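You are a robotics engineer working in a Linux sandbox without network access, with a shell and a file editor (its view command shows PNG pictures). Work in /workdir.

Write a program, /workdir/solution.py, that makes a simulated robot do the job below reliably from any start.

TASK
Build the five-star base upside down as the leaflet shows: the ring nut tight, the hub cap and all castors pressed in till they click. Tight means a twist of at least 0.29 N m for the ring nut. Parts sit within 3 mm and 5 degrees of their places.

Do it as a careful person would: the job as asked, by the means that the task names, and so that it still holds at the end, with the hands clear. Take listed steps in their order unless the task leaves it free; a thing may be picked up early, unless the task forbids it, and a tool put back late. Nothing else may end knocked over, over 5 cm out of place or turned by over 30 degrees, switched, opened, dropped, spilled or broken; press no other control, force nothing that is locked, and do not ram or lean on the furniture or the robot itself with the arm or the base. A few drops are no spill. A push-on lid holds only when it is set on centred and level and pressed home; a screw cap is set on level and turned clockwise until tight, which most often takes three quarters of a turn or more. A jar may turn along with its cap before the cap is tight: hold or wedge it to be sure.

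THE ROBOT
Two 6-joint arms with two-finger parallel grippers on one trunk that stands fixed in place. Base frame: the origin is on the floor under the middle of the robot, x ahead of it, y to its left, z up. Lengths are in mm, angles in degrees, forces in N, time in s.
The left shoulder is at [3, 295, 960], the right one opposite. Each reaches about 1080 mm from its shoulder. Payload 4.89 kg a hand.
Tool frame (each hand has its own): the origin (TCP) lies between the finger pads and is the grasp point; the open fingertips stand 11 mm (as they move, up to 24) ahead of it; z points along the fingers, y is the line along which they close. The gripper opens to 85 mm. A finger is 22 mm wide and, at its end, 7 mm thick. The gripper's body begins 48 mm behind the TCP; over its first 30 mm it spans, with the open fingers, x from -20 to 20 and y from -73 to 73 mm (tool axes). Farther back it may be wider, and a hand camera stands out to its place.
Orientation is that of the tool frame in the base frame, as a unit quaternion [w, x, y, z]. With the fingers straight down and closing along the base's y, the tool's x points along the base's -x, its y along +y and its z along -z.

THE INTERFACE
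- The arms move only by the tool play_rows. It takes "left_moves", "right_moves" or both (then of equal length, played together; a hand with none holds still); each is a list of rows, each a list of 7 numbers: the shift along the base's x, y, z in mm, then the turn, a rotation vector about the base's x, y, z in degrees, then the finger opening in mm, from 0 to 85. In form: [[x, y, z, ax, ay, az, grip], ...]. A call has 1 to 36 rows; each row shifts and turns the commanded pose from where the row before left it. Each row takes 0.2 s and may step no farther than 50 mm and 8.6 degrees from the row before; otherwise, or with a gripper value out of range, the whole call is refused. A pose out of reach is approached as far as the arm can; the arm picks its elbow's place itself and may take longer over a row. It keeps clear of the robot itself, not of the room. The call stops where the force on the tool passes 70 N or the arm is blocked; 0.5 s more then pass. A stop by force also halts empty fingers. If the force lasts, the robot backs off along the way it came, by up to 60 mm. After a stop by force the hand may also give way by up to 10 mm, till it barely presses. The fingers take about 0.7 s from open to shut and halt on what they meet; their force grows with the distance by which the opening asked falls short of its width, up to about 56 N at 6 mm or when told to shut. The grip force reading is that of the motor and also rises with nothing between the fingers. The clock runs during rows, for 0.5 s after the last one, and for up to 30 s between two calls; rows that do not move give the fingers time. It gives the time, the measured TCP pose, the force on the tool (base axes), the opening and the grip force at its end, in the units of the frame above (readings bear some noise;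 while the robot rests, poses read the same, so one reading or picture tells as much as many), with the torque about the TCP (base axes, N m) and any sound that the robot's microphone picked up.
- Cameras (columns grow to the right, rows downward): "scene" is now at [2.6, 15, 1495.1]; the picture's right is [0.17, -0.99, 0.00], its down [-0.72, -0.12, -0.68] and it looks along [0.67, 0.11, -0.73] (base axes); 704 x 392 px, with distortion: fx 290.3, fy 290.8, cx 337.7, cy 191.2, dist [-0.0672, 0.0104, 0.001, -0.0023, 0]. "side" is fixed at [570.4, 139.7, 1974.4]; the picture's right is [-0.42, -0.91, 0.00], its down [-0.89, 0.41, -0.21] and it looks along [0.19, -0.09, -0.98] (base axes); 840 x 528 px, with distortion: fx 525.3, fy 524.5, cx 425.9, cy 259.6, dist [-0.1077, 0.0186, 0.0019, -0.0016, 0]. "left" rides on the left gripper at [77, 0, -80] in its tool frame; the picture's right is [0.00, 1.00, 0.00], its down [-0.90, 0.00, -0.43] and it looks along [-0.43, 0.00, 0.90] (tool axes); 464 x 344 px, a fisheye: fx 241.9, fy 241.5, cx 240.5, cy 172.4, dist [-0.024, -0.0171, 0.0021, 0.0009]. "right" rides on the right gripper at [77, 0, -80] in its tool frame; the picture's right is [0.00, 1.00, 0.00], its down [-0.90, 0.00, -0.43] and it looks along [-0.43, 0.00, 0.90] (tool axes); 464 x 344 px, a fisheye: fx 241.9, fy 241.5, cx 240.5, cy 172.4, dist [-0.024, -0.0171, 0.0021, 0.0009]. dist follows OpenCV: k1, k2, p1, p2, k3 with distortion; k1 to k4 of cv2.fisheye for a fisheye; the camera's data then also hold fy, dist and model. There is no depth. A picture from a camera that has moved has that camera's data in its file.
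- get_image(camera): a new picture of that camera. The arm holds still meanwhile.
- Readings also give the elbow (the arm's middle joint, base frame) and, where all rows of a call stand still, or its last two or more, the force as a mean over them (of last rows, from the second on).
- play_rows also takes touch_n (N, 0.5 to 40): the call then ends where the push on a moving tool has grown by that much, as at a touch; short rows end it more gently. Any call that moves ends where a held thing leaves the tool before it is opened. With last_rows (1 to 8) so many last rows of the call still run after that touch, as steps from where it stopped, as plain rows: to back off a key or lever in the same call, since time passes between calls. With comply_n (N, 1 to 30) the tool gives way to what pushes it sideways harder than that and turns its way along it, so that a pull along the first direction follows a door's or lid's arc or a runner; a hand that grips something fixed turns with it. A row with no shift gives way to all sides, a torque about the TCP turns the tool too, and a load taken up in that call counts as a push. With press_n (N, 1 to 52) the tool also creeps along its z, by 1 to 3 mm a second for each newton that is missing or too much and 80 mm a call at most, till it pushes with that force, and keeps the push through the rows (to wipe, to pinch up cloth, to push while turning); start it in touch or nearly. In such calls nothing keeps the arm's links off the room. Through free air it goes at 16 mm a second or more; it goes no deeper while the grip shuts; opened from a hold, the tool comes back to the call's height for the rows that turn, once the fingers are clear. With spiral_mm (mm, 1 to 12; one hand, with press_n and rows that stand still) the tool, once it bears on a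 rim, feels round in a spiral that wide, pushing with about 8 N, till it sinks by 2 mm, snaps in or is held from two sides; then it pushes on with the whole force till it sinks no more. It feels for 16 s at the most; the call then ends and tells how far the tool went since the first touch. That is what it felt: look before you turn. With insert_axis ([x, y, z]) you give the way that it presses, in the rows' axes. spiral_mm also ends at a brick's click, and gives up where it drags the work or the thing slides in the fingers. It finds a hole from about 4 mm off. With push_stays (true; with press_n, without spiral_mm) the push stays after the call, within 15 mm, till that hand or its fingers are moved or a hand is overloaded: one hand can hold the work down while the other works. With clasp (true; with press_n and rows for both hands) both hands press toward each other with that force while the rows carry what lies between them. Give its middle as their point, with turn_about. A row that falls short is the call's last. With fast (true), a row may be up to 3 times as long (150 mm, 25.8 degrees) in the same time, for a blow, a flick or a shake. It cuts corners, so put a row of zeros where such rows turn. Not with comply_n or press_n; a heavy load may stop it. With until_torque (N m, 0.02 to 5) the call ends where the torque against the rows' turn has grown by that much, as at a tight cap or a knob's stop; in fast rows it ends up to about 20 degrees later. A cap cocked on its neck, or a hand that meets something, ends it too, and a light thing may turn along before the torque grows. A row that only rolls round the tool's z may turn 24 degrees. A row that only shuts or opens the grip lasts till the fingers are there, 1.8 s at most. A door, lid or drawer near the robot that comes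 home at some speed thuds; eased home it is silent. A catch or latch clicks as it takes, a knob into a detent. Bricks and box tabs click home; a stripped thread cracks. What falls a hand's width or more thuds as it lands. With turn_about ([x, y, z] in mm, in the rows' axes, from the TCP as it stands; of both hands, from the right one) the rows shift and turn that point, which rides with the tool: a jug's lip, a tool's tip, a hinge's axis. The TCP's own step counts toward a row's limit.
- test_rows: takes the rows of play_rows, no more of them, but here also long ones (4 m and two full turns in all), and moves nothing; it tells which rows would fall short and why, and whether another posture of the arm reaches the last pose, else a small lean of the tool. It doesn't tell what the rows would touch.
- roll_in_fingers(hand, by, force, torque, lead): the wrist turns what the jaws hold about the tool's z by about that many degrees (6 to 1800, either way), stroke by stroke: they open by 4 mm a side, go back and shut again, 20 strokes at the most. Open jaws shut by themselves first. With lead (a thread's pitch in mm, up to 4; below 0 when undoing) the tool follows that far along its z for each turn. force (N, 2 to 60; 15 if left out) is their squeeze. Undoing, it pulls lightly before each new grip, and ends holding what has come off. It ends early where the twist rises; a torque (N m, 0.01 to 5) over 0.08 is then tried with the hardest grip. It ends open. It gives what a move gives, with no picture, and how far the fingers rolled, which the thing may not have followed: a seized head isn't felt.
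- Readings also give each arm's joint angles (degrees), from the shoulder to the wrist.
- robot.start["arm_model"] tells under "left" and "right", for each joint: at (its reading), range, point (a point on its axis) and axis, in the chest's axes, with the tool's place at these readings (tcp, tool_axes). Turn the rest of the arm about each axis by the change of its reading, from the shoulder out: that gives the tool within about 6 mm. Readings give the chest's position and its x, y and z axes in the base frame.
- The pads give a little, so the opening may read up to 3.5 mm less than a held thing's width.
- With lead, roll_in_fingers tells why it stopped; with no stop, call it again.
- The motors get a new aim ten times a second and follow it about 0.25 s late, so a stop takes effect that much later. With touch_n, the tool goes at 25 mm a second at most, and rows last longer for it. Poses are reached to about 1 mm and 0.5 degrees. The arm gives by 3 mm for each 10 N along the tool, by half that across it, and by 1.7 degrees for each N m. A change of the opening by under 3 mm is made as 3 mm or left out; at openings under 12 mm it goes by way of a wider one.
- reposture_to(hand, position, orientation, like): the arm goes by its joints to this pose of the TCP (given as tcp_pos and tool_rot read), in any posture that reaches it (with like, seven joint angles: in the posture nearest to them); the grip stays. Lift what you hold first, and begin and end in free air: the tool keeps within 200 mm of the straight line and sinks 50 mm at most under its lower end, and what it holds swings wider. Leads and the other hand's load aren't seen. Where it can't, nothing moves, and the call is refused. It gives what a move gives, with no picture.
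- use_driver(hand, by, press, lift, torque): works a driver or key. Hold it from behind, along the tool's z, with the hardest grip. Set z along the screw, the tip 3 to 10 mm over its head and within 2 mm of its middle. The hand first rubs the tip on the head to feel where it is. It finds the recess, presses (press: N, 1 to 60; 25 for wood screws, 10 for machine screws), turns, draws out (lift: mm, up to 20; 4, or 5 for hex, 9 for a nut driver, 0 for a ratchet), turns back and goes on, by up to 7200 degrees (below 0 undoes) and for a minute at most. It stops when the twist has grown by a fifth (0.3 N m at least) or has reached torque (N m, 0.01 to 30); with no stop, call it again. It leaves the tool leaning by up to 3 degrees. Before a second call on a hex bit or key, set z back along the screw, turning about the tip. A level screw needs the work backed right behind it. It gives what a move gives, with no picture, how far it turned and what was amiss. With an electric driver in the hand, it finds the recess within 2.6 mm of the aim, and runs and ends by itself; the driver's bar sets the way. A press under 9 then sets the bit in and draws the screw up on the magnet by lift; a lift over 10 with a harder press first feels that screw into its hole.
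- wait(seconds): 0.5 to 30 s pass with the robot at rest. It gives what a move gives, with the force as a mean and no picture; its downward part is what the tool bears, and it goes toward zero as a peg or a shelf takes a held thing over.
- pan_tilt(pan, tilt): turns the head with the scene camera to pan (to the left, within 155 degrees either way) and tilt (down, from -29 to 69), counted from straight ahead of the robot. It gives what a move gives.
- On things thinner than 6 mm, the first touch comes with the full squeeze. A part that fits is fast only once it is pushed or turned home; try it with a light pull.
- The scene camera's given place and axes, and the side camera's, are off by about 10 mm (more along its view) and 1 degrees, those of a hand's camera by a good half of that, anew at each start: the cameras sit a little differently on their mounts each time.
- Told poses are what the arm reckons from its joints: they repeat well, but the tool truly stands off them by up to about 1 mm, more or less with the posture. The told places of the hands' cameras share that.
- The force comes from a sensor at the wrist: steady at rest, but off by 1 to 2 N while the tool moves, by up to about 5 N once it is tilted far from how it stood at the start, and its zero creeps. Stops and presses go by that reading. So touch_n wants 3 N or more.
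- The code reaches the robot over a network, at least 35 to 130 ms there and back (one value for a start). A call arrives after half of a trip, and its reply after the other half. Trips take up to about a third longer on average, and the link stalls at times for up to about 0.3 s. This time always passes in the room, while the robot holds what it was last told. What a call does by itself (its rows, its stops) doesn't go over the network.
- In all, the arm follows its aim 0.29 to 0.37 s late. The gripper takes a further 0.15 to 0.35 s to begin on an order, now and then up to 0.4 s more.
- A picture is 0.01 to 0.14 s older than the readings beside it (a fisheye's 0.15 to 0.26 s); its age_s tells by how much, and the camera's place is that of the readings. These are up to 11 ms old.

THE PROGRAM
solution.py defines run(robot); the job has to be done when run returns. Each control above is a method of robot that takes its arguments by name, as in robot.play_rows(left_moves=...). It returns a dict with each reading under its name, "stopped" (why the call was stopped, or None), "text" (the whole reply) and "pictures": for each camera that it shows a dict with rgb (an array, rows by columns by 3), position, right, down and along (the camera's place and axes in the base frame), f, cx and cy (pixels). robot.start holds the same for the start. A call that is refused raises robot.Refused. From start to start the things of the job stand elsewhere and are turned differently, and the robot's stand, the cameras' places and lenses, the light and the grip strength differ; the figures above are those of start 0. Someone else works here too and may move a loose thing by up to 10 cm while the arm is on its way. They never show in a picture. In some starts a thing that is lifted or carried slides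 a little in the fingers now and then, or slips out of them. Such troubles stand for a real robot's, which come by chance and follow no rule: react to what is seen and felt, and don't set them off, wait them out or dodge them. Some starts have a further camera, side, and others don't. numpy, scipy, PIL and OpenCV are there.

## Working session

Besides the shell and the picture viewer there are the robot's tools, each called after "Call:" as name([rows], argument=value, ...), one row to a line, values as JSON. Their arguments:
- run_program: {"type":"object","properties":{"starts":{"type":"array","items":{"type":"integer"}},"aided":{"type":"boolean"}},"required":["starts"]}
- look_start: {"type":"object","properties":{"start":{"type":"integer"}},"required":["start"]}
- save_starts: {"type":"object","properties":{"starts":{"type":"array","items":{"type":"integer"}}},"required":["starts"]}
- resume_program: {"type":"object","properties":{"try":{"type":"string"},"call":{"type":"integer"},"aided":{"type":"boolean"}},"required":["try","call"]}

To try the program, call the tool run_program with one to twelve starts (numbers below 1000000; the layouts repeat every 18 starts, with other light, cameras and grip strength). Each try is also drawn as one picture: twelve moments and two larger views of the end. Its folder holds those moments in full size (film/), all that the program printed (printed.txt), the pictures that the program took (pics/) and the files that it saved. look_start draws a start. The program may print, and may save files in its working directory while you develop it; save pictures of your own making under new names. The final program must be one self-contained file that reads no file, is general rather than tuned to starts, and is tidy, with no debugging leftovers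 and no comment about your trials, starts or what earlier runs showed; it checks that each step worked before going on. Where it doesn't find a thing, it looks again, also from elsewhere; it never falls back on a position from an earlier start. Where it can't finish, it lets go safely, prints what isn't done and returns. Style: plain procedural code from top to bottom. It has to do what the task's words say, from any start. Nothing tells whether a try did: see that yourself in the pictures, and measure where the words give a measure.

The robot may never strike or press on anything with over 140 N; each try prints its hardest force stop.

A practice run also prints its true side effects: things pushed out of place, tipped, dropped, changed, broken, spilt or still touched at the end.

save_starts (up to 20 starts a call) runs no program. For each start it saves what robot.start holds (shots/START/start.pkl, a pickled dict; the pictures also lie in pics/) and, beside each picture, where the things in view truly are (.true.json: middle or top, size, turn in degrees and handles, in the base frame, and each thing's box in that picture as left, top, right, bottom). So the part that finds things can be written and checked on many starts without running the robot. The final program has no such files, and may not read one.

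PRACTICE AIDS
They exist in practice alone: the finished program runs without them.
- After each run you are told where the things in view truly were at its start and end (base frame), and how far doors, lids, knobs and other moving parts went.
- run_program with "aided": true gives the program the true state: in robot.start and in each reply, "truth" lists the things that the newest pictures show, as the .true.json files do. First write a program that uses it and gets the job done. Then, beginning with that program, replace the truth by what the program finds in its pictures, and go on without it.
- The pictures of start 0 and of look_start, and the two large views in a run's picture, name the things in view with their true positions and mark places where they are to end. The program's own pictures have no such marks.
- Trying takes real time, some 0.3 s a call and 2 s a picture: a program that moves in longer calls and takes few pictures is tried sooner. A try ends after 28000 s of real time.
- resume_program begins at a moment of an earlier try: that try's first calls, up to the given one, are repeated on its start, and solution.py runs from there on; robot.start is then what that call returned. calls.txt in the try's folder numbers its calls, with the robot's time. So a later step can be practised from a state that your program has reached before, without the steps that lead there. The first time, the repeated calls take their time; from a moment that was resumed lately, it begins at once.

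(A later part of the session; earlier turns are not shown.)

```bash
cd /workdir && cat src/a_geometry.py src/b_vision.py
```

```text
"""Builds the five-star base upside down, in the order of the leaflet.

Every part is a small model of convex prisms. The hand cameras find the parts by these models,
and the same models keep the hands clear. Lengths are in mm, angles in degrees, forces in N.
"""
from collections import Counter
from functools import lru_cache, partial
from itertools import cycle, product
from operator import attrgetter, itemgetter
from types import SimpleNamespace as Record

import cv2
import numpy as np

# ---------------------------------------------------------------------------------- geometry

X, Y, Z = np.eye(3)
first = itemgetter(0)


def turn(axis, degrees):
    """The rotation matrix about an axis."""
    return cv2.Rodrigues(np.radians(degrees) * np.asarray(axis, float))[0]


def turn_vector(rotation):
    """The rotation vector of a rotation matrix, in degrees."""
    return np.degrees(cv2.Rodrigues(np.ascontiguousarray(rotation))[0].ravel())


def swing(start, end):
    """The smallest rotation that takes one unit vector to another."""
    axis = np.cross(start, end)
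    return turn(unit(axis), np.degrees(np.arctan2(length(axis), np.dot(start, end))))


def frame(place=(0, 0, 0), rotation=np.eye(3)):
    pose = np.eye(4)
    pose[:3, :3], pose[:3, 3] = rotation, place
    return pose


def inverse(pose):
    return frame(-pose[:3, :3].T @ pose[:3, 3], pose[:3, :3].T)


def shifted(pose, shift):
    return frame(pose[:3, 3] + shift, pose[:3, :3])


def turned(pose, rotation, pivot):
    return frame(pivot, rotation) @ shifted(pose, -pivot)


def apply(pose, points):
    return points @ pose[:3, :3].T + pose[:3, 3]


def length(vectors):
    return np.sqrt(np.sum(np.square(vectors), axis=-1))


def unit(vectors):
    return vectors / (length(vectors)[..., None] + 1e-12)


def angle_between(one, other):
    return np.degrees(np.arccos(np.clip(np.dot(one, other), -1, 1)))


def heading(vector):
    return np.degrees(np.arctan2(vector[1], vector[0]))


def level_move(start, end):
    """The slide and turn on the table that takes one pose to another."""
    rotation = turn(Z, heading((end @ inverse(start))[:3, 0]))
    return shifted(turned(np.eye(4), rotation, start[:3, 3]), (end - start)[:3, 3] * (1, 1, 0))


def wrapped(angle, period=360):
    return (angle + period / 2) % period - period / 2


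# ------------------------------------------------------------------------------------ models

TABLE, BOARD, BLACK, GREY, ALLOY, MIRROR, PALE, POCKET, HOLE, WHITE, ORANGE, HAND = range(12)
SHINY = -1                              # looks like alloy where it faces up, else like a mirror
# How each paint may look: its least and most brightness and its warmth of colour (the table has
# 1 of each), then how far it passes for colourless, dark, white and orange.
LOOKS = np.array([(0.6, 1.0, 1, 0, 0, 0, 0), (0.35, 0.55, 1.2, 0, 0, 0, 0),
                  (0.05, 0.3, 0, 1, 1, 0, 0), (0.35, 0.8, 0, 1, 0.1, 0, 0),
                  (0.45, 1.3, 0, 1, 0, 0.3, 0), (0.1, 1.3, np.nan, 0, 0, 0, 0),
                  (0.1, 1.3, np.nan, 0.7, 0, 0.4, 0), (0.2, 0.44, 0, 1, 0.4, 0, 0),
                  (0, 0.04, np.nan, 0.7, 0.4, 0, 0), (1.01, 1.4, 0.3, 0.9, 0, 0.9, 0),
                  (0.32, 0.7, 3, 0, 0, 0, 1), (0.05, 0.7, 0, 0, 0, 0, 0)])


def prism(outline, low, high, paint, sides=None, pose=np.eye(4)):
    """A convex outline (anticlockwise) drawn out from low to high along the pose's z."""
    outline = np.asarray(outline, float)
    count = len(outline)
    lower, upper = (np.c_[outline, np.full(count, z)] for z in (low, high))
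    normals = np.r_[unit(np.cross(np.roll(lower, -1, 0) - lower, Z)), [-Z, Z]] @ pose[:3, :3].T
    lower, upper = apply(pose, lower), apply(pose, upper)
    edges = []
    for i in range(count):
        j = (i + 1) % count
        edges.append((upper[i], upper[j], normals[i], normals[-1]))
        if high - low > 0.5:
            edges.append((lower[i], lower[j], normals[i], normals[-2]))
            edges.append((lower[j], upper[j], normals[i], normals[j]))
    samples = []
    for start, end, one, other in edges:
        pieces = max(1, round(length(end - start) / 3.5))
        samples += [(start + (end - start) * (k + 0.5) / pieces, unit(end - start), one, other)
                    for k in range(pieces)]
    return Record(normals=normals, offsets=np.sum(normals * np.r_[lower, lower[:1], upper[:1]], 1),
                  paints=[paint if sides is None else sides] * count + [paint] * 2,
                  samples=np.array(samples), corners=np.r_[lower, upper])


def circle(radius, x=0, y=0):
    count = 2 * int(np.clip(3.6 * np.sqrt(radius), 5, 30))
    angles = np.arange(count) * 2 * np.pi / count
    radius *= 1 + (np.pi / count) ** 2 / 3
    return np.c_[x + radius * np.cos(angles), y + radius * np.sin(angles)]


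def taper(start, end, half_start, half_end):
    return [(start, -half_start), (end, -half_end), (end, half_end), (start, half_start)]


def box(x0, x1, y0, y1):
    return [(x0, y0), (x1, y0), (x1, y1), (x0, y1)]


def mark(outline, height, paint, pose=np.eye(4)):
    """A flat patch on a face: the mouth of a hole or of a pocket."""
    return prism(outline, height - 0.1, height + 0.1, paint, pose=pose)


def solid(*prisms, middle=None):
    corners = np.concatenate([p.corners for p in prisms])
    middle = (corners.min(0) + corners.max(0)) / 2 if middle is None else np.array(middle, float)
    samples = np.concatenate([p.samples for p in prisms])
    return Record(normals=np.concatenate([p.normals for p in prisms]).astype(np.float32),
                  offsets=np.concatenate([p.offsets for p in prisms]).astype(np.float32),
                  paints=np.concatenate([p.paints for p in prisms]),
                  firsts=np.cumsum([0] + [len(p.paints) for p in prisms[:-1]]),
                  prisms=prisms, samples=samples, corners=corners, middle=middle,
                  radius=length(corners - middle).max())


def rail(x):
    """Half the width of a leg's beam, x from its first hole."""
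    return 15.1 - (x - 30) * 0.0186


PIN, SOCKET = 34.4, 194.4   # from the hub's axis to a leg's first hole, and on to its socket
STEM = np.array([20, 0, -56.4])         # the tip of a castor's stem, from between its wheels
STAR = [turn(Z, 72 * k) for k in range(5)]
FLIP = frame(rotation=turn(X, 180))
AXLE = frame(rotation=turn(X, -90))
HOOD = [(28 * np.cos(a), 28 * np.sin(a)) for a in np.radians(np.linspace(66, 207, 12))]

# Each part has z up as it sits in the finished base, and its origin on its axis.
SHAPES = {
    "hub": solid(prism(circle(62), 0, 4, BLACK), prism(circle(17.1), 4, 49.5, BLACK),
                 prism(circle(17.1), 49.5, 71.3, ALLOY), mark(circle(11.6), 73.3, HOLE),
                 *[prism(circle(3.2, *(spoke @ X * radius)[:2]), 4, 19.6, SHINY)
                   for spoke in STAR for radius in (PIN, PIN + 18.1)]),
    "leg": solid(prism(taper(-10, 30.2, 13, 13), 5, 29.8, SHINY),
                 prism(taper(30, 186, rail(30), rail(186)), 6, 29.8, SHINY),
                 prism(taper(30, 186, 9, 7), 0, 6, SHINY),
                 prism(circle(16, SOCKET), 5, 29.8, SHINY), prism(circle(12, SOCKET), 0, 5, SHINY),
                 mark(circle(8.45, SOCKET), 29.8, POCKET),
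                 *[mark(circle(3.8, x), height, HOLE, face)
                   for x in (0, 18.1) for height, face in ((29.8, np.eye(4)), (-5, FLIP))],
                 *[mark(taper(x, min(x + 16.3, 179), rail(x) - 3.25, rail(x + 16) - 3.25), 29.8,
                        POCKET) for x in 33.5 + 19.4 * np.arange(8)]),
    "plate": solid(prism(circle(59.6), 0, 3.4, BLACK), prism(circle(24.9), 3.4, 17.8, BLACK),
                   mark(circle(17.6), 17.8, MIRROR)),
    "nut": solid(prism(circle(27.3), 0, 17.6, ORANGE), mark(circle(17.7), 17.6, MIRROR),
                 mark(circle(17.7), 0, MIRROR, FLIP)),
    "cap": solid(prism(circle(10), 0, 10.5, BLACK), prism(circle(18.6), 10.5, 21, BLACK)),
    "bush": solid(prism(circle(7.85), 0, 20, WHITE, PALE),
                  prism(circle(11.9), 20, 27, WHITE, PALE),
                  mark(circle(5.6), 27, HOLE), mark(circle(5.6), 0, HOLE, FLIP)),
    "castor": solid(prism(circle(24.7), 6.7, 20.6, GREY, pose=AXLE),
                    prism(circle(24.7), -20.6, -6.7, GREY, pose=AXLE),
                    prism(circle(18.95), -21.5, 21.5, BLACK, pose=AXLE),
                    prism(HOOD, -20, 20, BLACK, pose=AXLE),
                    prism(circle(9.1, STEM[0]), -36, -5, BLACK),
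                    prism(circle(5.1, STEM[0]), STEM[2], -36, ALLOY, PALE), middle=(0, 0, 0)),
    "leg board": solid(prism(box(-203, 203, -150, 150), 0, 9, BOARD),
                       prism(circle(16, 130, -108), 9, 22, BOARD)),
    "castor board": solid(prism(box(-129, 129, -151, 151), 0, 9, BOARD),
                          *[prism(circle(14, x, y), 9, 31, BOARD)
                            for x, y in ((95, 113), (95, 13), (10, 113), (10, 13), (10, -87))],
                          *[prism(circle(5, -80, y), 9, 27, BOARD) for y in range(-110, 120, 56)]),
}


def thing(kind, pose, shape=None):
    return Record(kind=kind, pose=pose, shape=shape or SHAPES[kind], fitted=False)


def middle(item):
    return apply(item.pose, item.shape.middle)


def corners(item):
    return apply(item.pose, item.shape.corners)


def skin(item):
    """Points on a part, in its own frame."""
    return item.shape.samples[::4, 0]


def blocks(items, floor=0):
    """The corners of each prism of the things that stands higher than the floor."""
    every = (apply(item.pose, part.corners) for item in items for part in item.shape.prisms)
    return [block for block in every if block[:, 2].max() > floor]


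def cast(items, eye, rays):
    """Distance, paint and surface normal where each unit ray from the eye first meets a thing."""
    far, paint, normal = np.full(len(rays), np.inf), np.full(len(rays), TABLE), 0 * rays + Z
    for item in items:
        shape, towards = item.shape, middle(item) - eye
        near = np.flatnonzero(towards @ towards - (rays @ towards) ** 2 < shape.radius ** 2)
        if not len(near):
            continue
        slope = (rays[near] @ item.pose[:3, :3]).astype(np.float32) @ shape.normals.T
        room = shape.offsets - shape.normals @ apply(inverse(item.pose), eye).astype(np.float32)
        reach = room / np.where(slope == 0, np.float32(1e-9), slope)
        entries = np.where(slope < 0, reach, -np.inf)
        enter = np.maximum.reduceat(entries, shape.firsts, axis=1)
        leave = np.minimum.reduceat(np.where(slope < 0, np.inf, reach), shape.firsts, axis=1)
        enter = np.where((enter < leave) & (enter > 0), enter, np.inf).min(1)
        hit = enter < far[near]
        face = np.argmax(entries[hit] == enter[hit, None], axis=1)
        near = near[hit]
        far[near], paint[near] = enter[hit], shape.paints[face]
        normal[near] = shape.normals[face] @ item.pose[:3, :3].T
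    return far, np.where(paint == SHINY, np.where(normal[:, 2] > 0.7, ALLOY, MIRROR), paint), normal


def fingertip(opening):
    """How far the fingertips stand ahead of the TCP."""
    return np.sqrt(57.15 ** 2 - (opening / 2 - 5.1) ** 2) - 32.2


@lru_cache
def hand_shape(opening):
    """The fingers, their links and the gripper's body in the tool frame."""
    half, tip = opening / 2, fingertip(opening)
    parts = [prism(circle(38), -150, -72, HAND), prism(box(-20, 20, -14, 14), -72, -50, HAND)]
    for side in (1, -1):
        pose = frame(rotation=np.array([side * Y, Z, side * X]).T)
        pad = [(half, tip), (half, tip - 38), (half + 15, tip - 38), (half + 7.5, tip)]
        link = [(half + 6, tip - 38), (half, tip - 45), (5, -75), (50, -92),
                (half + 32, tip - 53), (half + 28, tip - 44)]
        parts += [prism(pad, -11, 11, HAND, pose=pose), prism(link, -18, 18, HAND, pose=pose)]
    return solid(*parts)
# ------------------------------------------------------------------------------------ seeing

HANDS = ("left", "right")
MOUNT = {hand: np.eye(4) for hand in HANDS}     # each camera's true place in its told frame
WOOD = {}                                       # the table's colour as each camera sees it


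def new_view(hand, picture, tool, opening):
    axes = np.array([picture["right"], picture["down"], picture["along"]], float).T
    left, _, right = np.linalg.svd(axes)
    return Record(hand=hand, told=frame(picture["position"], left @ right), maps=None,
                  rgb=np.asarray(picture["rgb"]), bend=np.array(picture["dist"], float),
                  focus=np.array([picture["f"], picture["fy"]]),
                  centre=np.array([picture["cx"], picture["cy"]]),
                  gripper=thing("hand", tool, hand_shape(round(opening))))


def camera(view):
    return view.told @ MOUNT[view.hand]


def project(view, points):
    """The pixels of points in a fisheye picture."""
    local = apply(inverse(camera(view)), points)
    aside = length(local[..., :2]) + 1e-9
    angle = np.minimum(np.arctan2(aside, local[..., 2]), 1.3)
    bent = angle * (1 + angle ** 2 * np.polyval(view.bend[::-1], angle ** 2))
    return local[..., :2] * (bent / aside)[..., None] * view.focus + view.centre


def in_picture(view, pixels):
    size = np.array(view.rgb.shape[1::-1])
    return (np.all((pixels > 5) & (pixels < size - 6), axis=-1)
            & (length((pixels - view.centre) / view.focus) < 0.95))


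def sample(image, pixels):
    return cv2.remap(image, pixels.astype(np.float32), None, cv2.INTER_LINEAR)


def learn_wood(views):
    """Takes the commonest light colour in the upper halves of the pictures for the table's."""
    for hand in HANDS:
        colours = np.concatenate([v.rgb[20:190:4, 60:400:4].reshape(-1, 3)
                                  for v in views if v.hand == hand]) + 1.0
        light = colours[colours.sum(1) > np.percentile(colours.sum(1), 70)]
        WOOD[hand] = np.median(light, axis=0)


def maps(view):
    """Brightness and warmth for finding edges, and how much each pixel is like each paint."""
    if view.maps is None:
        rgb = cv2.GaussianBlur(view.rgb.astype(np.float32), (0, 0), 0.7)
        red, green, blue = cv2.split((rgb + 4) / (WOOD[view.hand] + 4).astype(np.float32))
        light = (red + green + blue) / 3
        warmth = np.log(red / blue)
        neutral = (ramp(warmth, -0.04, -0.14) * ramp(warmth, -0.56, -0.44)
                   * ramp(np.log(green ** 2 / (red * blue)), 0.26, 0.14))
        likeness = [neutral, neutral * ramp(light, 0.42, 0.26), neutral * ramp(light, 0.6, 0.9),
                    ramp(warmth, 0.7, 1.0)]
        view.maps = Record(edges=cv2.merge([light, red - 0.72 * blue]), paints=cv2.merge(likeness),
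                           warmth=warmth)
    return view.maps


def ramp(values, none, full):
    return np.clip((values - none) / (full - none), 0, 1).astype(np.float32)


def outline(view, item, others):
    """The thing's edges that the view should show, with the change of look across each."""
    eye = camera(view)[:3, 3]
    points, along, one, other = np.moveaxis(item.shape.samples, 1, 0)
    sight = points - apply(inverse(item.pose), eye)
    faces_one, faces_other = np.sum(one * sight, 1) < 0, np.sum(other * sight, 1) < 0
    keep = (faces_one != faces_other) | (faces_one & (np.sum(one * other, 1) < 0.6))
    keep &= in_picture(view, project(view, apply(item.pose, points)))
    points, along = points[keep], along[keep]
    sight = apply(item.pose, points) - eye
    across = unit(np.cross(sight, along @ item.pose[:3, :3].T))
    step = across * length(sight)[:, None] * 1.2 / view.focus[0]
    scene = [item, view.gripper] + [o for o in others if o is not item]
    far, paint, normal = (np.split(found, 3) for found in
                          cast(scene, eye, unit(np.r_[sight, sight - step, sight + step])))
    before, after = LOOKS[paint[1]], LOOKS[paint[2]]
    lighter = 1.0 * (after[:, 0] > before[:, 1]) - (after[:, 1] < before[:, 0])
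    warmer = np.nan_to_num(after[:, 2] - before[:, 2])
    warmer = np.sign(warmer) * (abs(warmer) > 0.5)
    keep = (far[0] > length(sight) - 1) & (paint[1] != HAND) & (paint[2] != HAND)
    keep &= (paint[1] != paint[2]) | (np.sum(normal[1] * normal[2], 1) < 0.6)
    weight = np.where((lighter != 0) | (warmer != 0), 1, 0.3)
    return Record(view=view, item=item, points=points[keep], along=along[keep], across=across[keep],
                  lighter=lighter[keep], warmer=warmer[keep], weight=weight[keep])


def find_edges(line, reach):
    """Looks across each expected edge for the picture's own, up to reach pixels away."""
    view, pose = line.view, line.item.pose
    points = apply(pose, line.points)
    pixels = project(view, points)
    along = unit(project(view, points + 0.1 * line.along @ pose[:3, :3].T) - pixels)
    line.normal = along[:, ::-1] * (1, -1)
    side = np.sum((project(view, points + 0.1 * line.across) - pixels) * line.normal, 1)
    line.normal *= np.sign(side)[:, None]
    steps = np.arange(-reach - 1.5, reach + 1.51, 0.5)
    strip = pixels[:, None] + steps[:, None] * line.normal[:, None]
    profile = sum(sample(maps(view).edges, strip + k * along[:, None]) for k in (-1, 0, 1)) / 3
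    rise, steps = profile[:, 4:] - profile[:, :-4], steps[2:-2]
    lighter = np.where(line.lighter[:, None] == 0, abs(rise[..., 0]),
                       np.maximum(rise[..., 0] * line.lighter[:, None], 0))
    strength = np.hypot(lighter, 2 * np.maximum(rise[..., 1] * line.warmer[:, None], 0))
    peaks = (strength[:, 1:-1] >= strength[:, :-2]) & (strength[:, 1:-1] > strength[:, 2:])
    merit = np.sqrt(strength[:, 1:-1]) * peaks * np.exp(-0.7 * (steps[1:-1] / reach) ** 2)
    rows, best = np.arange(len(points)), np.argmax(merit, axis=1) + 1
    low, top, high = (strength[rows, best + k] for k in (-1, 0, 1))
    offset = steps[best] + np.clip(0.25 * (low - high) / np.minimum(low + high - 2 * top, -1e-6),
                                   -0.5, 0.5)
    line.found = pixels + offset[:, None] * line.normal
    line.trust = line.weight * ramp(top, 0.03, 0.12) * peaks.any(1)


def edge_errors(line):
    """How many pixels each edge is off, and how that changes with a shift of its point."""
    points = apply(line.item.pose, line.points)
    pixels = project(line.view, points + np.r_[[0 * X], 0.1 * np.eye(3)][:, None])
    errors = np.sum((pixels - line.found) * line.normal, axis=-1)
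    return errors[0], (errors[1:] - errors[0]).T / 0.1, points


def fit(items, views, others, slack, axes=np.eye(3), reaches=(6, 4, 2.5, 2), calibrate=None):
    """Moves things as one till their edges lie on the pictures'; gives the share that match.

    slack is how far they are likely to be off along and about the axes (three mm, three degrees).
    With calibrate, that hand's camera is moved on its mount as well.
    """
    spread = np.r_[slack, [8, 8, 8, 1.5, 1.5, 1.5] if calibrate else []]
    moved, score = np.zeros(len(spread)), 0
    for reach in reaches:
        lines = [outline(view, item, others) for view, item in product(views, items)]
        lines = [line for line in lines if len(line.points)]
        if sum(line.weight.sum() for line in lines) < 10:
            return 0
        for line in lines:
            find_edges(line, reach)
        trust = np.concatenate([line.trust for line in lines])
        for _ in range(4):
            errors, slopes, pivot = [], [], middle(items[0])
            for line in lines:
                error, slope, points = edge_errors(line)
                columns = [slope @ axes, np.radians(np.cross(points - pivot, slope)) @ axes]
                if calibrate:
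                    eye = camera(line.view)
                    columns += [-slope @ eye[:3, :3],
                                -np.radians(np.cross(points - eye[:3, 3], slope)) @ eye[:3, :3]]
                errors.append(error)
                slopes.append(np.hstack(columns))
            errors, slopes = np.concatenate(errors), np.concatenate(slopes)
            weighted = slopes.T * trust / (1 + (errors / (0.3 * reach)) ** 2) / 4
            step = -np.linalg.solve(weighted @ slopes + np.diag(spread ** -2.0),
                                    weighted @ errors + moved / spread ** 2)
            moved += step
            for item in items:
                item.pose = shifted(turned(item.pose, turn(axes @ step[3:6], 1), pivot),
                                    axes @ step[:3])
            if calibrate:
                MOUNT[calibrate] = MOUNT[calibrate] @ frame(step[6:9], turn(step[9:], 1))
        score = trust @ ramp(abs(errors), 1.6, 0.8) / sum(line.weight.sum() for line in lines)
    return score
```

```bash
cd /workdir && cat src/e_moving.py src/f_keeping.py
```

```text
# ------------------------------------------------------------------------------------ moving

ROBOT = Record(link=None, clicks=0, misses=0)
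# For each arm: its readings, the opening asked for, the one with which it lets go, what it holds
# and the pose of that in the tool frame.
ARMS = {hand: Record(pose=None, width=85, twist=0, opening=85, wide=85, load=None, hold=None)
        for hand in HANDS}
PARKS = {"left": frame((560, 640, 1000), DOWN), "right": frame((560, -560, 1000), DOWN)}


def note(reply):
    """Keeps the readings of a reply, and moves what a hand holds along with it."""
    for hand, arm in ARMS.items():
        w, *axis = reply[hand + "_tool_rot"]
        angle = 2 * np.degrees(np.arctan2(length(np.array(axis)), w))
        arm.pose = frame(reply[hand + "_tcp_pos"], turn(unit(np.array(axis)), angle))
        arm.width, arm.twist = reply[hand + "_gripper_width"], reply[hand + "_moment"][2]
        if arm.load:
            arm.load.pose = arm.pose @ arm.hold
    heard = [line for line in reply.get("text", "").splitlines() if line.startswith("heard")]
    ROBOT.clicks += any("snap" in line or "click" in line for line in heard)


def rows(hand, start, end, stride, angle=8):
    """Equal rows from one pose to another, with the hand's opening."""
    step = np.r_[end[:3, 3] - start[:3, 3], turn_vector(end[:3, :3] @ start[:3, :3].T)]
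    count = int(np.ceil(max(length(step[:3]) / stride, length(step[3:]) / angle) - 0.002))
    return [[*map(float, step / max(count, 1)), float(ARMS[hand].opening)]] * count


def still(hand, count):
    return [[0, 0, 0, 0, 0, 0, float(ARMS[hand].opening)]] * count


def play(hand, moves, **options):
    """Plays rows with one hand; gives why they were stopped, if they were."""
    arm, stopped = ARMS[hand], None
    while moves and not stopped:
        reply = ROBOT.link.play_rows(**{hand + "_moves": moves[:36]}, **options)
        note(reply)
        trace_reply(hand, moves[:36], options, reply)  #DBG
        moves, stopped = moves[36:], reply["stopped"]
    if arm.load and (arm.width < 8 or "left the tool" in (stopped or "")):
        lost, arm.load = arm.load, None
        forget(lost)
        raise RuntimeError(f"the {lost.kind} slipped out of the fingers")
    return stopped


def set_fingers(hand, opening):
    ARMS[hand].opening = opening
    play(hand, still(hand, 1))


def bulk(hand, opening):
    """Points on the hand and on its load in the tool frame, now and at another opening."""
    arm = ARMS[hand]
    points = hand_points(round(opening or arm.width), round(arm.width))
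    return np.r_[points, apply(arm.hold, skin(arm.load))] if arm.load else points


def lift(hand, height):
    pose = ARMS[hand].pose
    play(hand, rows(hand, pose, shifted(pose, height * Z), 15))


def route(hand, goal, opening):
    """Tool poses from above the hand's pose to above the goal, clear of all that is known."""
    start = ARMS[hand].pose
    shift, bend = (goal - start)[:3, 3], turn_vector(swing(start[:3, 2], goal[:3, 2]))
    roll, last = roll_of(hand, start), roll_of(hand, goal)
    count = int(max(length(shift) / 65, (abs(last - roll) + length(bend)) / 15)) + 1
    way = np.array([tool_at(hand, start[:3, 3] + share * shift, turn(bend, share) @ start[:3, 2],
                            roll + share * (last - roll))
                    for share in np.linspace(0, 1, 2 * count + 1)])
    heights = height_maps(surroundings(ARMS[hand].load), (18, 45))
    if count > 2 and not ARMS[hand].load:       # high enough for parts that aren't known
        heights[18] = np.maximum(heights[18], TOP + 72)
    joints = wrist(hand, way[:, :3, 3], way[:, :3, 2]).joints
    level = way[:, 2, 3] + np.maximum(sunk(heights[18], carried(way, bulk(hand, opening))) + 24,
                                      np.maximum(sunk(heights[45], joints - 70 * Z), 0))
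    level = np.max([level, np.r_[level[1:], 0], np.r_[0, level[:-1]]], axis=0)
    way[:, 2, 3] = np.minimum(np.maximum.accumulate(level), np.maximum.accumulate(level[::-1])[::-1])
    return [within_reach(hand, pose) for pose in way[::2]]


def within_reach(hand, pose):
    """The pose, drawn towards the shoulder as far as it is beyond the arm's reach."""
    excess = max(wrist(hand, pose[:3, 3], pose[:3, 2]).stretch - 811, 0)
    return shifted(pose, 1.05 * excess * unit((SHOULDERS[hand] - pose[:3, 3]) * (1, 1, 0)))


def travel(hand, goal, opening=None):
    """Takes the hand up, over what is in its way and down to the goal, the other hand parked."""
    arm, other = ARMS[hand], HANDS[hand == "left"]
    if goal is not PARKS[hand] and length((ARMS[other].pose - PARKS[other])[:3, 3]) > 30:
        travel(other, PARKS[other])
    goal = within_reach(hand, goal)
    way = route(hand, goal, opening)
    moves = rows(hand, arm.pose, way[0], 20 if arm.load else 40) + still(hand, 1)
    arm.opening = opening or arm.opening
    for start, end in zip(way, way[1:]):
        moves += rows(hand, start, end, *((35, 9) if arm.load else (80, 20)))
    moves += still(hand, 1) + rows(hand, way[-1], goal, 30) + still(hand, 1)
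    if play(hand, moves, fast=True) or length((arm.pose - goal)[:3, 3]) > 12:
        raise RuntimeError(f"the {hand} hand was held up on its way")
    if abs(arm.width - arm.opening) > 2 and not arm.load:
        set_fingers(hand, arm.opening)


def feel_down(hand, goal, beyond=0, stride=5):
    """Lowers the hand to the goal and so far beyond, or till it touches; gives the height left."""
    arm = ARMS[hand]
    above = shifted(goal, (arm.pose - goal)[2, 3] * Z)
    play(hand, rows(hand, arm.pose, above, 5, 2)
         + rows(hand, above, shifted(goal, -beyond * Z), stride), touch_n=5)
    return (arm.pose - goal)[2, 3]


def hover(hand, tool, opening):
    """Takes the hand to just above all that lies round a tool pose."""
    points = apply(tool, hand_points(opening, opening))
    above = sunk(height_maps(surroundings(), (9,))[9], points) + 6
    travel(hand, shifted(tool, above * Z), opening)


def grasp(hand, tool, grip, leeway=4):
    """Comes down to the tool pose and shuts the fingers on what is there."""
    arm = ARMS[hand]
    ROBOT.misses += 1
    MISSES.append(tool)
    hover(hand, tool, grip.opening)
    if all(feel_down(hand, tool) > 3 for _ in range(2)):
        raise RuntimeError("the fingers met something on their way down")
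    arm.wide, arm.idle_twist = grip.opening, arm.twist
    set_fingers(hand, 0)
    if arm.width < 8 or not -2 - leeway < arm.width - grip.width < leeway:
        release(hand)
        raise RuntimeError("the part wasn't between the fingers")
    ROBOT.misses = 0
    MISSES.pop()


def release(hand):
    """Opens the fingers and draws them back."""
    arm = ARMS[hand]
    arm.load = None
    set_fingers(hand, arm.wide)
    play(hand, rows(hand, arm.pose, arm.pose @ frame(-25 * Z), 25))


def look(hand):
    arm = ARMS[hand]
    view = new_view(hand, ROBOT.link.get_image(camera=hand)["pictures"][hand], arm.pose, arm.width)
    trace_view(view)  #DBG
    return view


def look_at(hand, point, like, distance):
    """A view of the point, in a list that is empty if the hand can't take one."""
    pose = viewpoint(hand, point, like, distance)
    if pose is None:
        return []
    travel(hand, pose, None if ARMS[hand].load else 85)
    return [look(hand)]
# ---------------------------------------------------------------------- keeping track of things

LOOKOUTS = {"left": [(745, 330), (935, 330), (935, 650), (745, 650)],
            "right": [(745, -330), (935, -330), (925, -50), (745, -50)]}
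TOURS = cycle([(0, 0, 0), (-40, -130, 30), (-100, 70, -40)])    # ahead, outwards and yaw


def survey():
    """Views of the whole table by both hands, from other places on each tour."""
    views, (ahead, outwards, yaw) = [], next(TOURS)
    for hand in HANDS:
        side = np.sign(SHOULDERS[hand][1])
        spots = [np.array([x + ahead, y + side * outwards, TOP]) for x, y in LOOKOUTS[hand]]
        for spot in [middle(hub) for hub in parts("hub", True)] + spots:
            views += look_at(hand, spot, turn(Z, side * yaw) @ DOWN, 330)
    return views


def calibrate(hand, hub, far_views):
    """Looks at the hub from four sides, to learn where it is and how the camera sits."""
    spot, views = middle(hub), []
    outward = turn(Z, heading(spot - SHOULDERS[hand]))
    for yaw, lean, aside in ((0, 30, 50), (-75, 20, 0), (0, 10, -50), (75, 20, 0)):
        views += look_at(hand, spot + aside * outward @ Y,
                         outward @ turn(Z, yaw) @ turn(Y, -lean) @ DOWN, 210)
    slack = (10, 10, 0.1, 0.2, 0.2, 5)
    fit([hub], views, [], slack, reaches=(14, 10, 6, 4), calibrate=hand)
    rivals = [resting("hub", turn(Z, yaw), middle(hub)) for yaw in range(0, 72, 6)]
    hub.pose = max(rivals, key=lambda rival: fit([rival], views, [], FLAT, reaches=(4, 2))).pose
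    more = [view for view in far_views if view.hand == hand and clarity(view, hub) > 0.25]
    score = fit([hub], views + more, [], slack, reaches=(5, 4, 3, 2, 2), calibrate=hand)
    trace("calibrated", hand, len(views), round(score, 2), say(hub), MOUNT[hand][:3, 3], turn_vector(MOUNT[hand][:3, :3]))  #DBG
    if len(views) < 3 or score < 0.55:
        MOUNT[hand] = np.eye(4)
        raise RuntimeError("the hub isn't seen clearly")


def get_bearings():
    """Learns the table, the boards, the cameras and where the parts lie."""
    views = survey()
    learn_wood(views)
    find_furniture(views)
    spots = [guess.spot for guess in guesses("hub", views, [], SCENE.area)]
    if not spots:
        raise RuntimeError("the hub isn't in sight")
    SCENE.parts = [resting("hub", np.eye(3), min(spots, key=ground))]
    for hand in HANDS[::-1]:
        calibrate(hand, SCENE.parts[0], views)
    find_furniture(views)
    search_missing(views)
    SCENE.surveyed = True


def on_table(*without):
    without += tuple(arm.load for arm in ARMS.values())
    return [p for p in SCENE.parts if not any(p is item for item in without)]


def base():
    """The hub, then all that is fitted to it."""
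    return parts("hub", True) + [p for p in SCENE.parts if p.fitted and p.kind != "hub"]


def move_base(moves, views, enough):
    """Moves the base by that move which the views bear out best; tells whether they bear out any."""
    fitted, loose = base(), [p for p in SCENE.parts if not p.fitted]
    best = (0.45, fitted)
    for move in moves:
        rival = [thing(p.kind, move @ p.pose) for p in fitted]
        score = fit(rival, views, loose + rival, FLAT, reaches=(8, 4, 2))
        best = max(best, (score - abs(heading(move[:3, 0])) / 1000, rival), key=first)
        if best[0] > enough:
            break
    trace("base", round(best[0], 2), len(moves), change(fitted[0].pose, best[1][0].pose))  #DBG
    for item, rival in zip(fitted, best[1]):
        item.pose = rival.pose
    return best[1] is not fitted


def follow_base(views):
    """Follows small shifts and turns of the base; tells whether it is seen about where it was."""
    return move_base([turned(np.eye(4), turn(Z, yaw), middle(base()[0]))
                      for yaw in (0, 1.5, -1.5, 3, -3, 5, -5, 7, -7, 10, -10)], views, 0.65)


def find_base(views):
    """Finds the base where it was or, if it was moved, by its legs or its bare hub."""
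    centre, marks = middle(base()[0]), parts("leg", True) or base()
    views = best_views(views, base()[0], 4)
    if not follow_base(views):
        found = search(marks[0].kind, views, [p for p in SCENE.parts if not p.fitted], len(marks),
                       area_round(centre, 280))
        moves = [level_move(known.pose, seen.pose) for seen, known in product(found, marks)
                 if seen.pose[2, 2] > 0.99]
        move_base([move for move in moves if length(apply(move, centre) - centre) < 160], views, 1)


def sits_right(item, goal):
    """Whether a part lies well within the tolerance of a goal pose."""
    point, axis = STEM * (item.kind == "castor"), 0 if item.kind == "leg" else 2
    return (length(apply(item.pose, point) - apply(goal, point)) < 2.5
            and angle_between(item.pose[:3, axis], goal[:3, axis]) < 5)


def search_missing(views):
    """Looks on the table for the parts that aren't known."""
    for kind, count in COUNTS.items():
        if len(parts(kind)) < count:
            SCENE.parts += search(kind, views, on_table(), count - len(parts(kind)), SCENE.area)
    trace("stock", {name: len(parts(name)) for name in COUNTS})  #DBG


def search_aloft(kind, views):
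    """Looks for a part that lies unnoticed in one of its places or on top of other things."""
    for poses in vacancies(kind) if kind not in ("hub", "cap") else []:
        rivals = [thing(kind, pose) for pose in (poses if kind == "castor" else poses[:1])]
        merit, item = recognise(rivals, views, on_table(), 6)
        trace("   seat", round(merit, 2), say(item))  #DBG
        if merit > 0.5 and length((middle(item) - middle(rivals[0]))[:2]) < 45:
            return [item]
    return search(kind, views, on_table(), 1, SCENE.area, 33)


def take_stock(kind):
    """Checks the parts that can have moved and looks for the missing, most for those of a kind."""
    views = survey()
    if base():
        find_base(views)
    for item in on_table():
        movable = not item.fitted or item.kind == "leg" and not parts("plate", True)
        if movable and max(clarity(view, item) for view in views) > 0.45:
            merit, seen = recognise([item], views, on_table(item), 10)
            trace("   check", round(merit, 2), say(seen))  #DBG
            if merit < 0.4 or item.fitted and length(middle(seen) - middle(item)) > 8:
                forget(item)
            item.pose = level_move(item.pose, seen.pose) @ item.pose if item.fitted else seen.pose
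    search_missing(views)
    if len(parts(kind)) < COUNTS[kind]:
        views += survey()
        search_missing(views)
    if len(parts(kind)) < COUNTS[kind]:
        SCENE.parts += search_aloft(kind, views)


def inspect(hand, item, like, doubt):
    """Looks closely at a loose part from two sides, and round about if its merit there leaves
    doubt; tells whether it has been seen closely."""
    spot, others = middle(item), on_table(item)
    aside = turn(Z, -50 * np.sign(roll_of(hand, frame(spot, like)) + 0.1)) @ like
    views = look_at(hand, spot, aside, 175) + look_at(hand, spot, like, 165)
    merit, seen = recognise([item], views, others, 16) if views else (0, item)
    trace("inspect", round(merit, 2), say(seen), change(item.pose, seen.pose))  #DBG
    found = []
    if merit < doubt:
        views = look_at(hand, spot, aside, 300) + look_at(hand, spot, like, 300)
        found = search(item.kind, views, others, 1, area_round(spot, 130)) if views else []
    if merit < 0.33 and not found:
        forget(item)
        raise RuntimeError(f"the {item.kind} isn't where it was")
    item.pose = (found + [seen])[0].pose
    return not found
```

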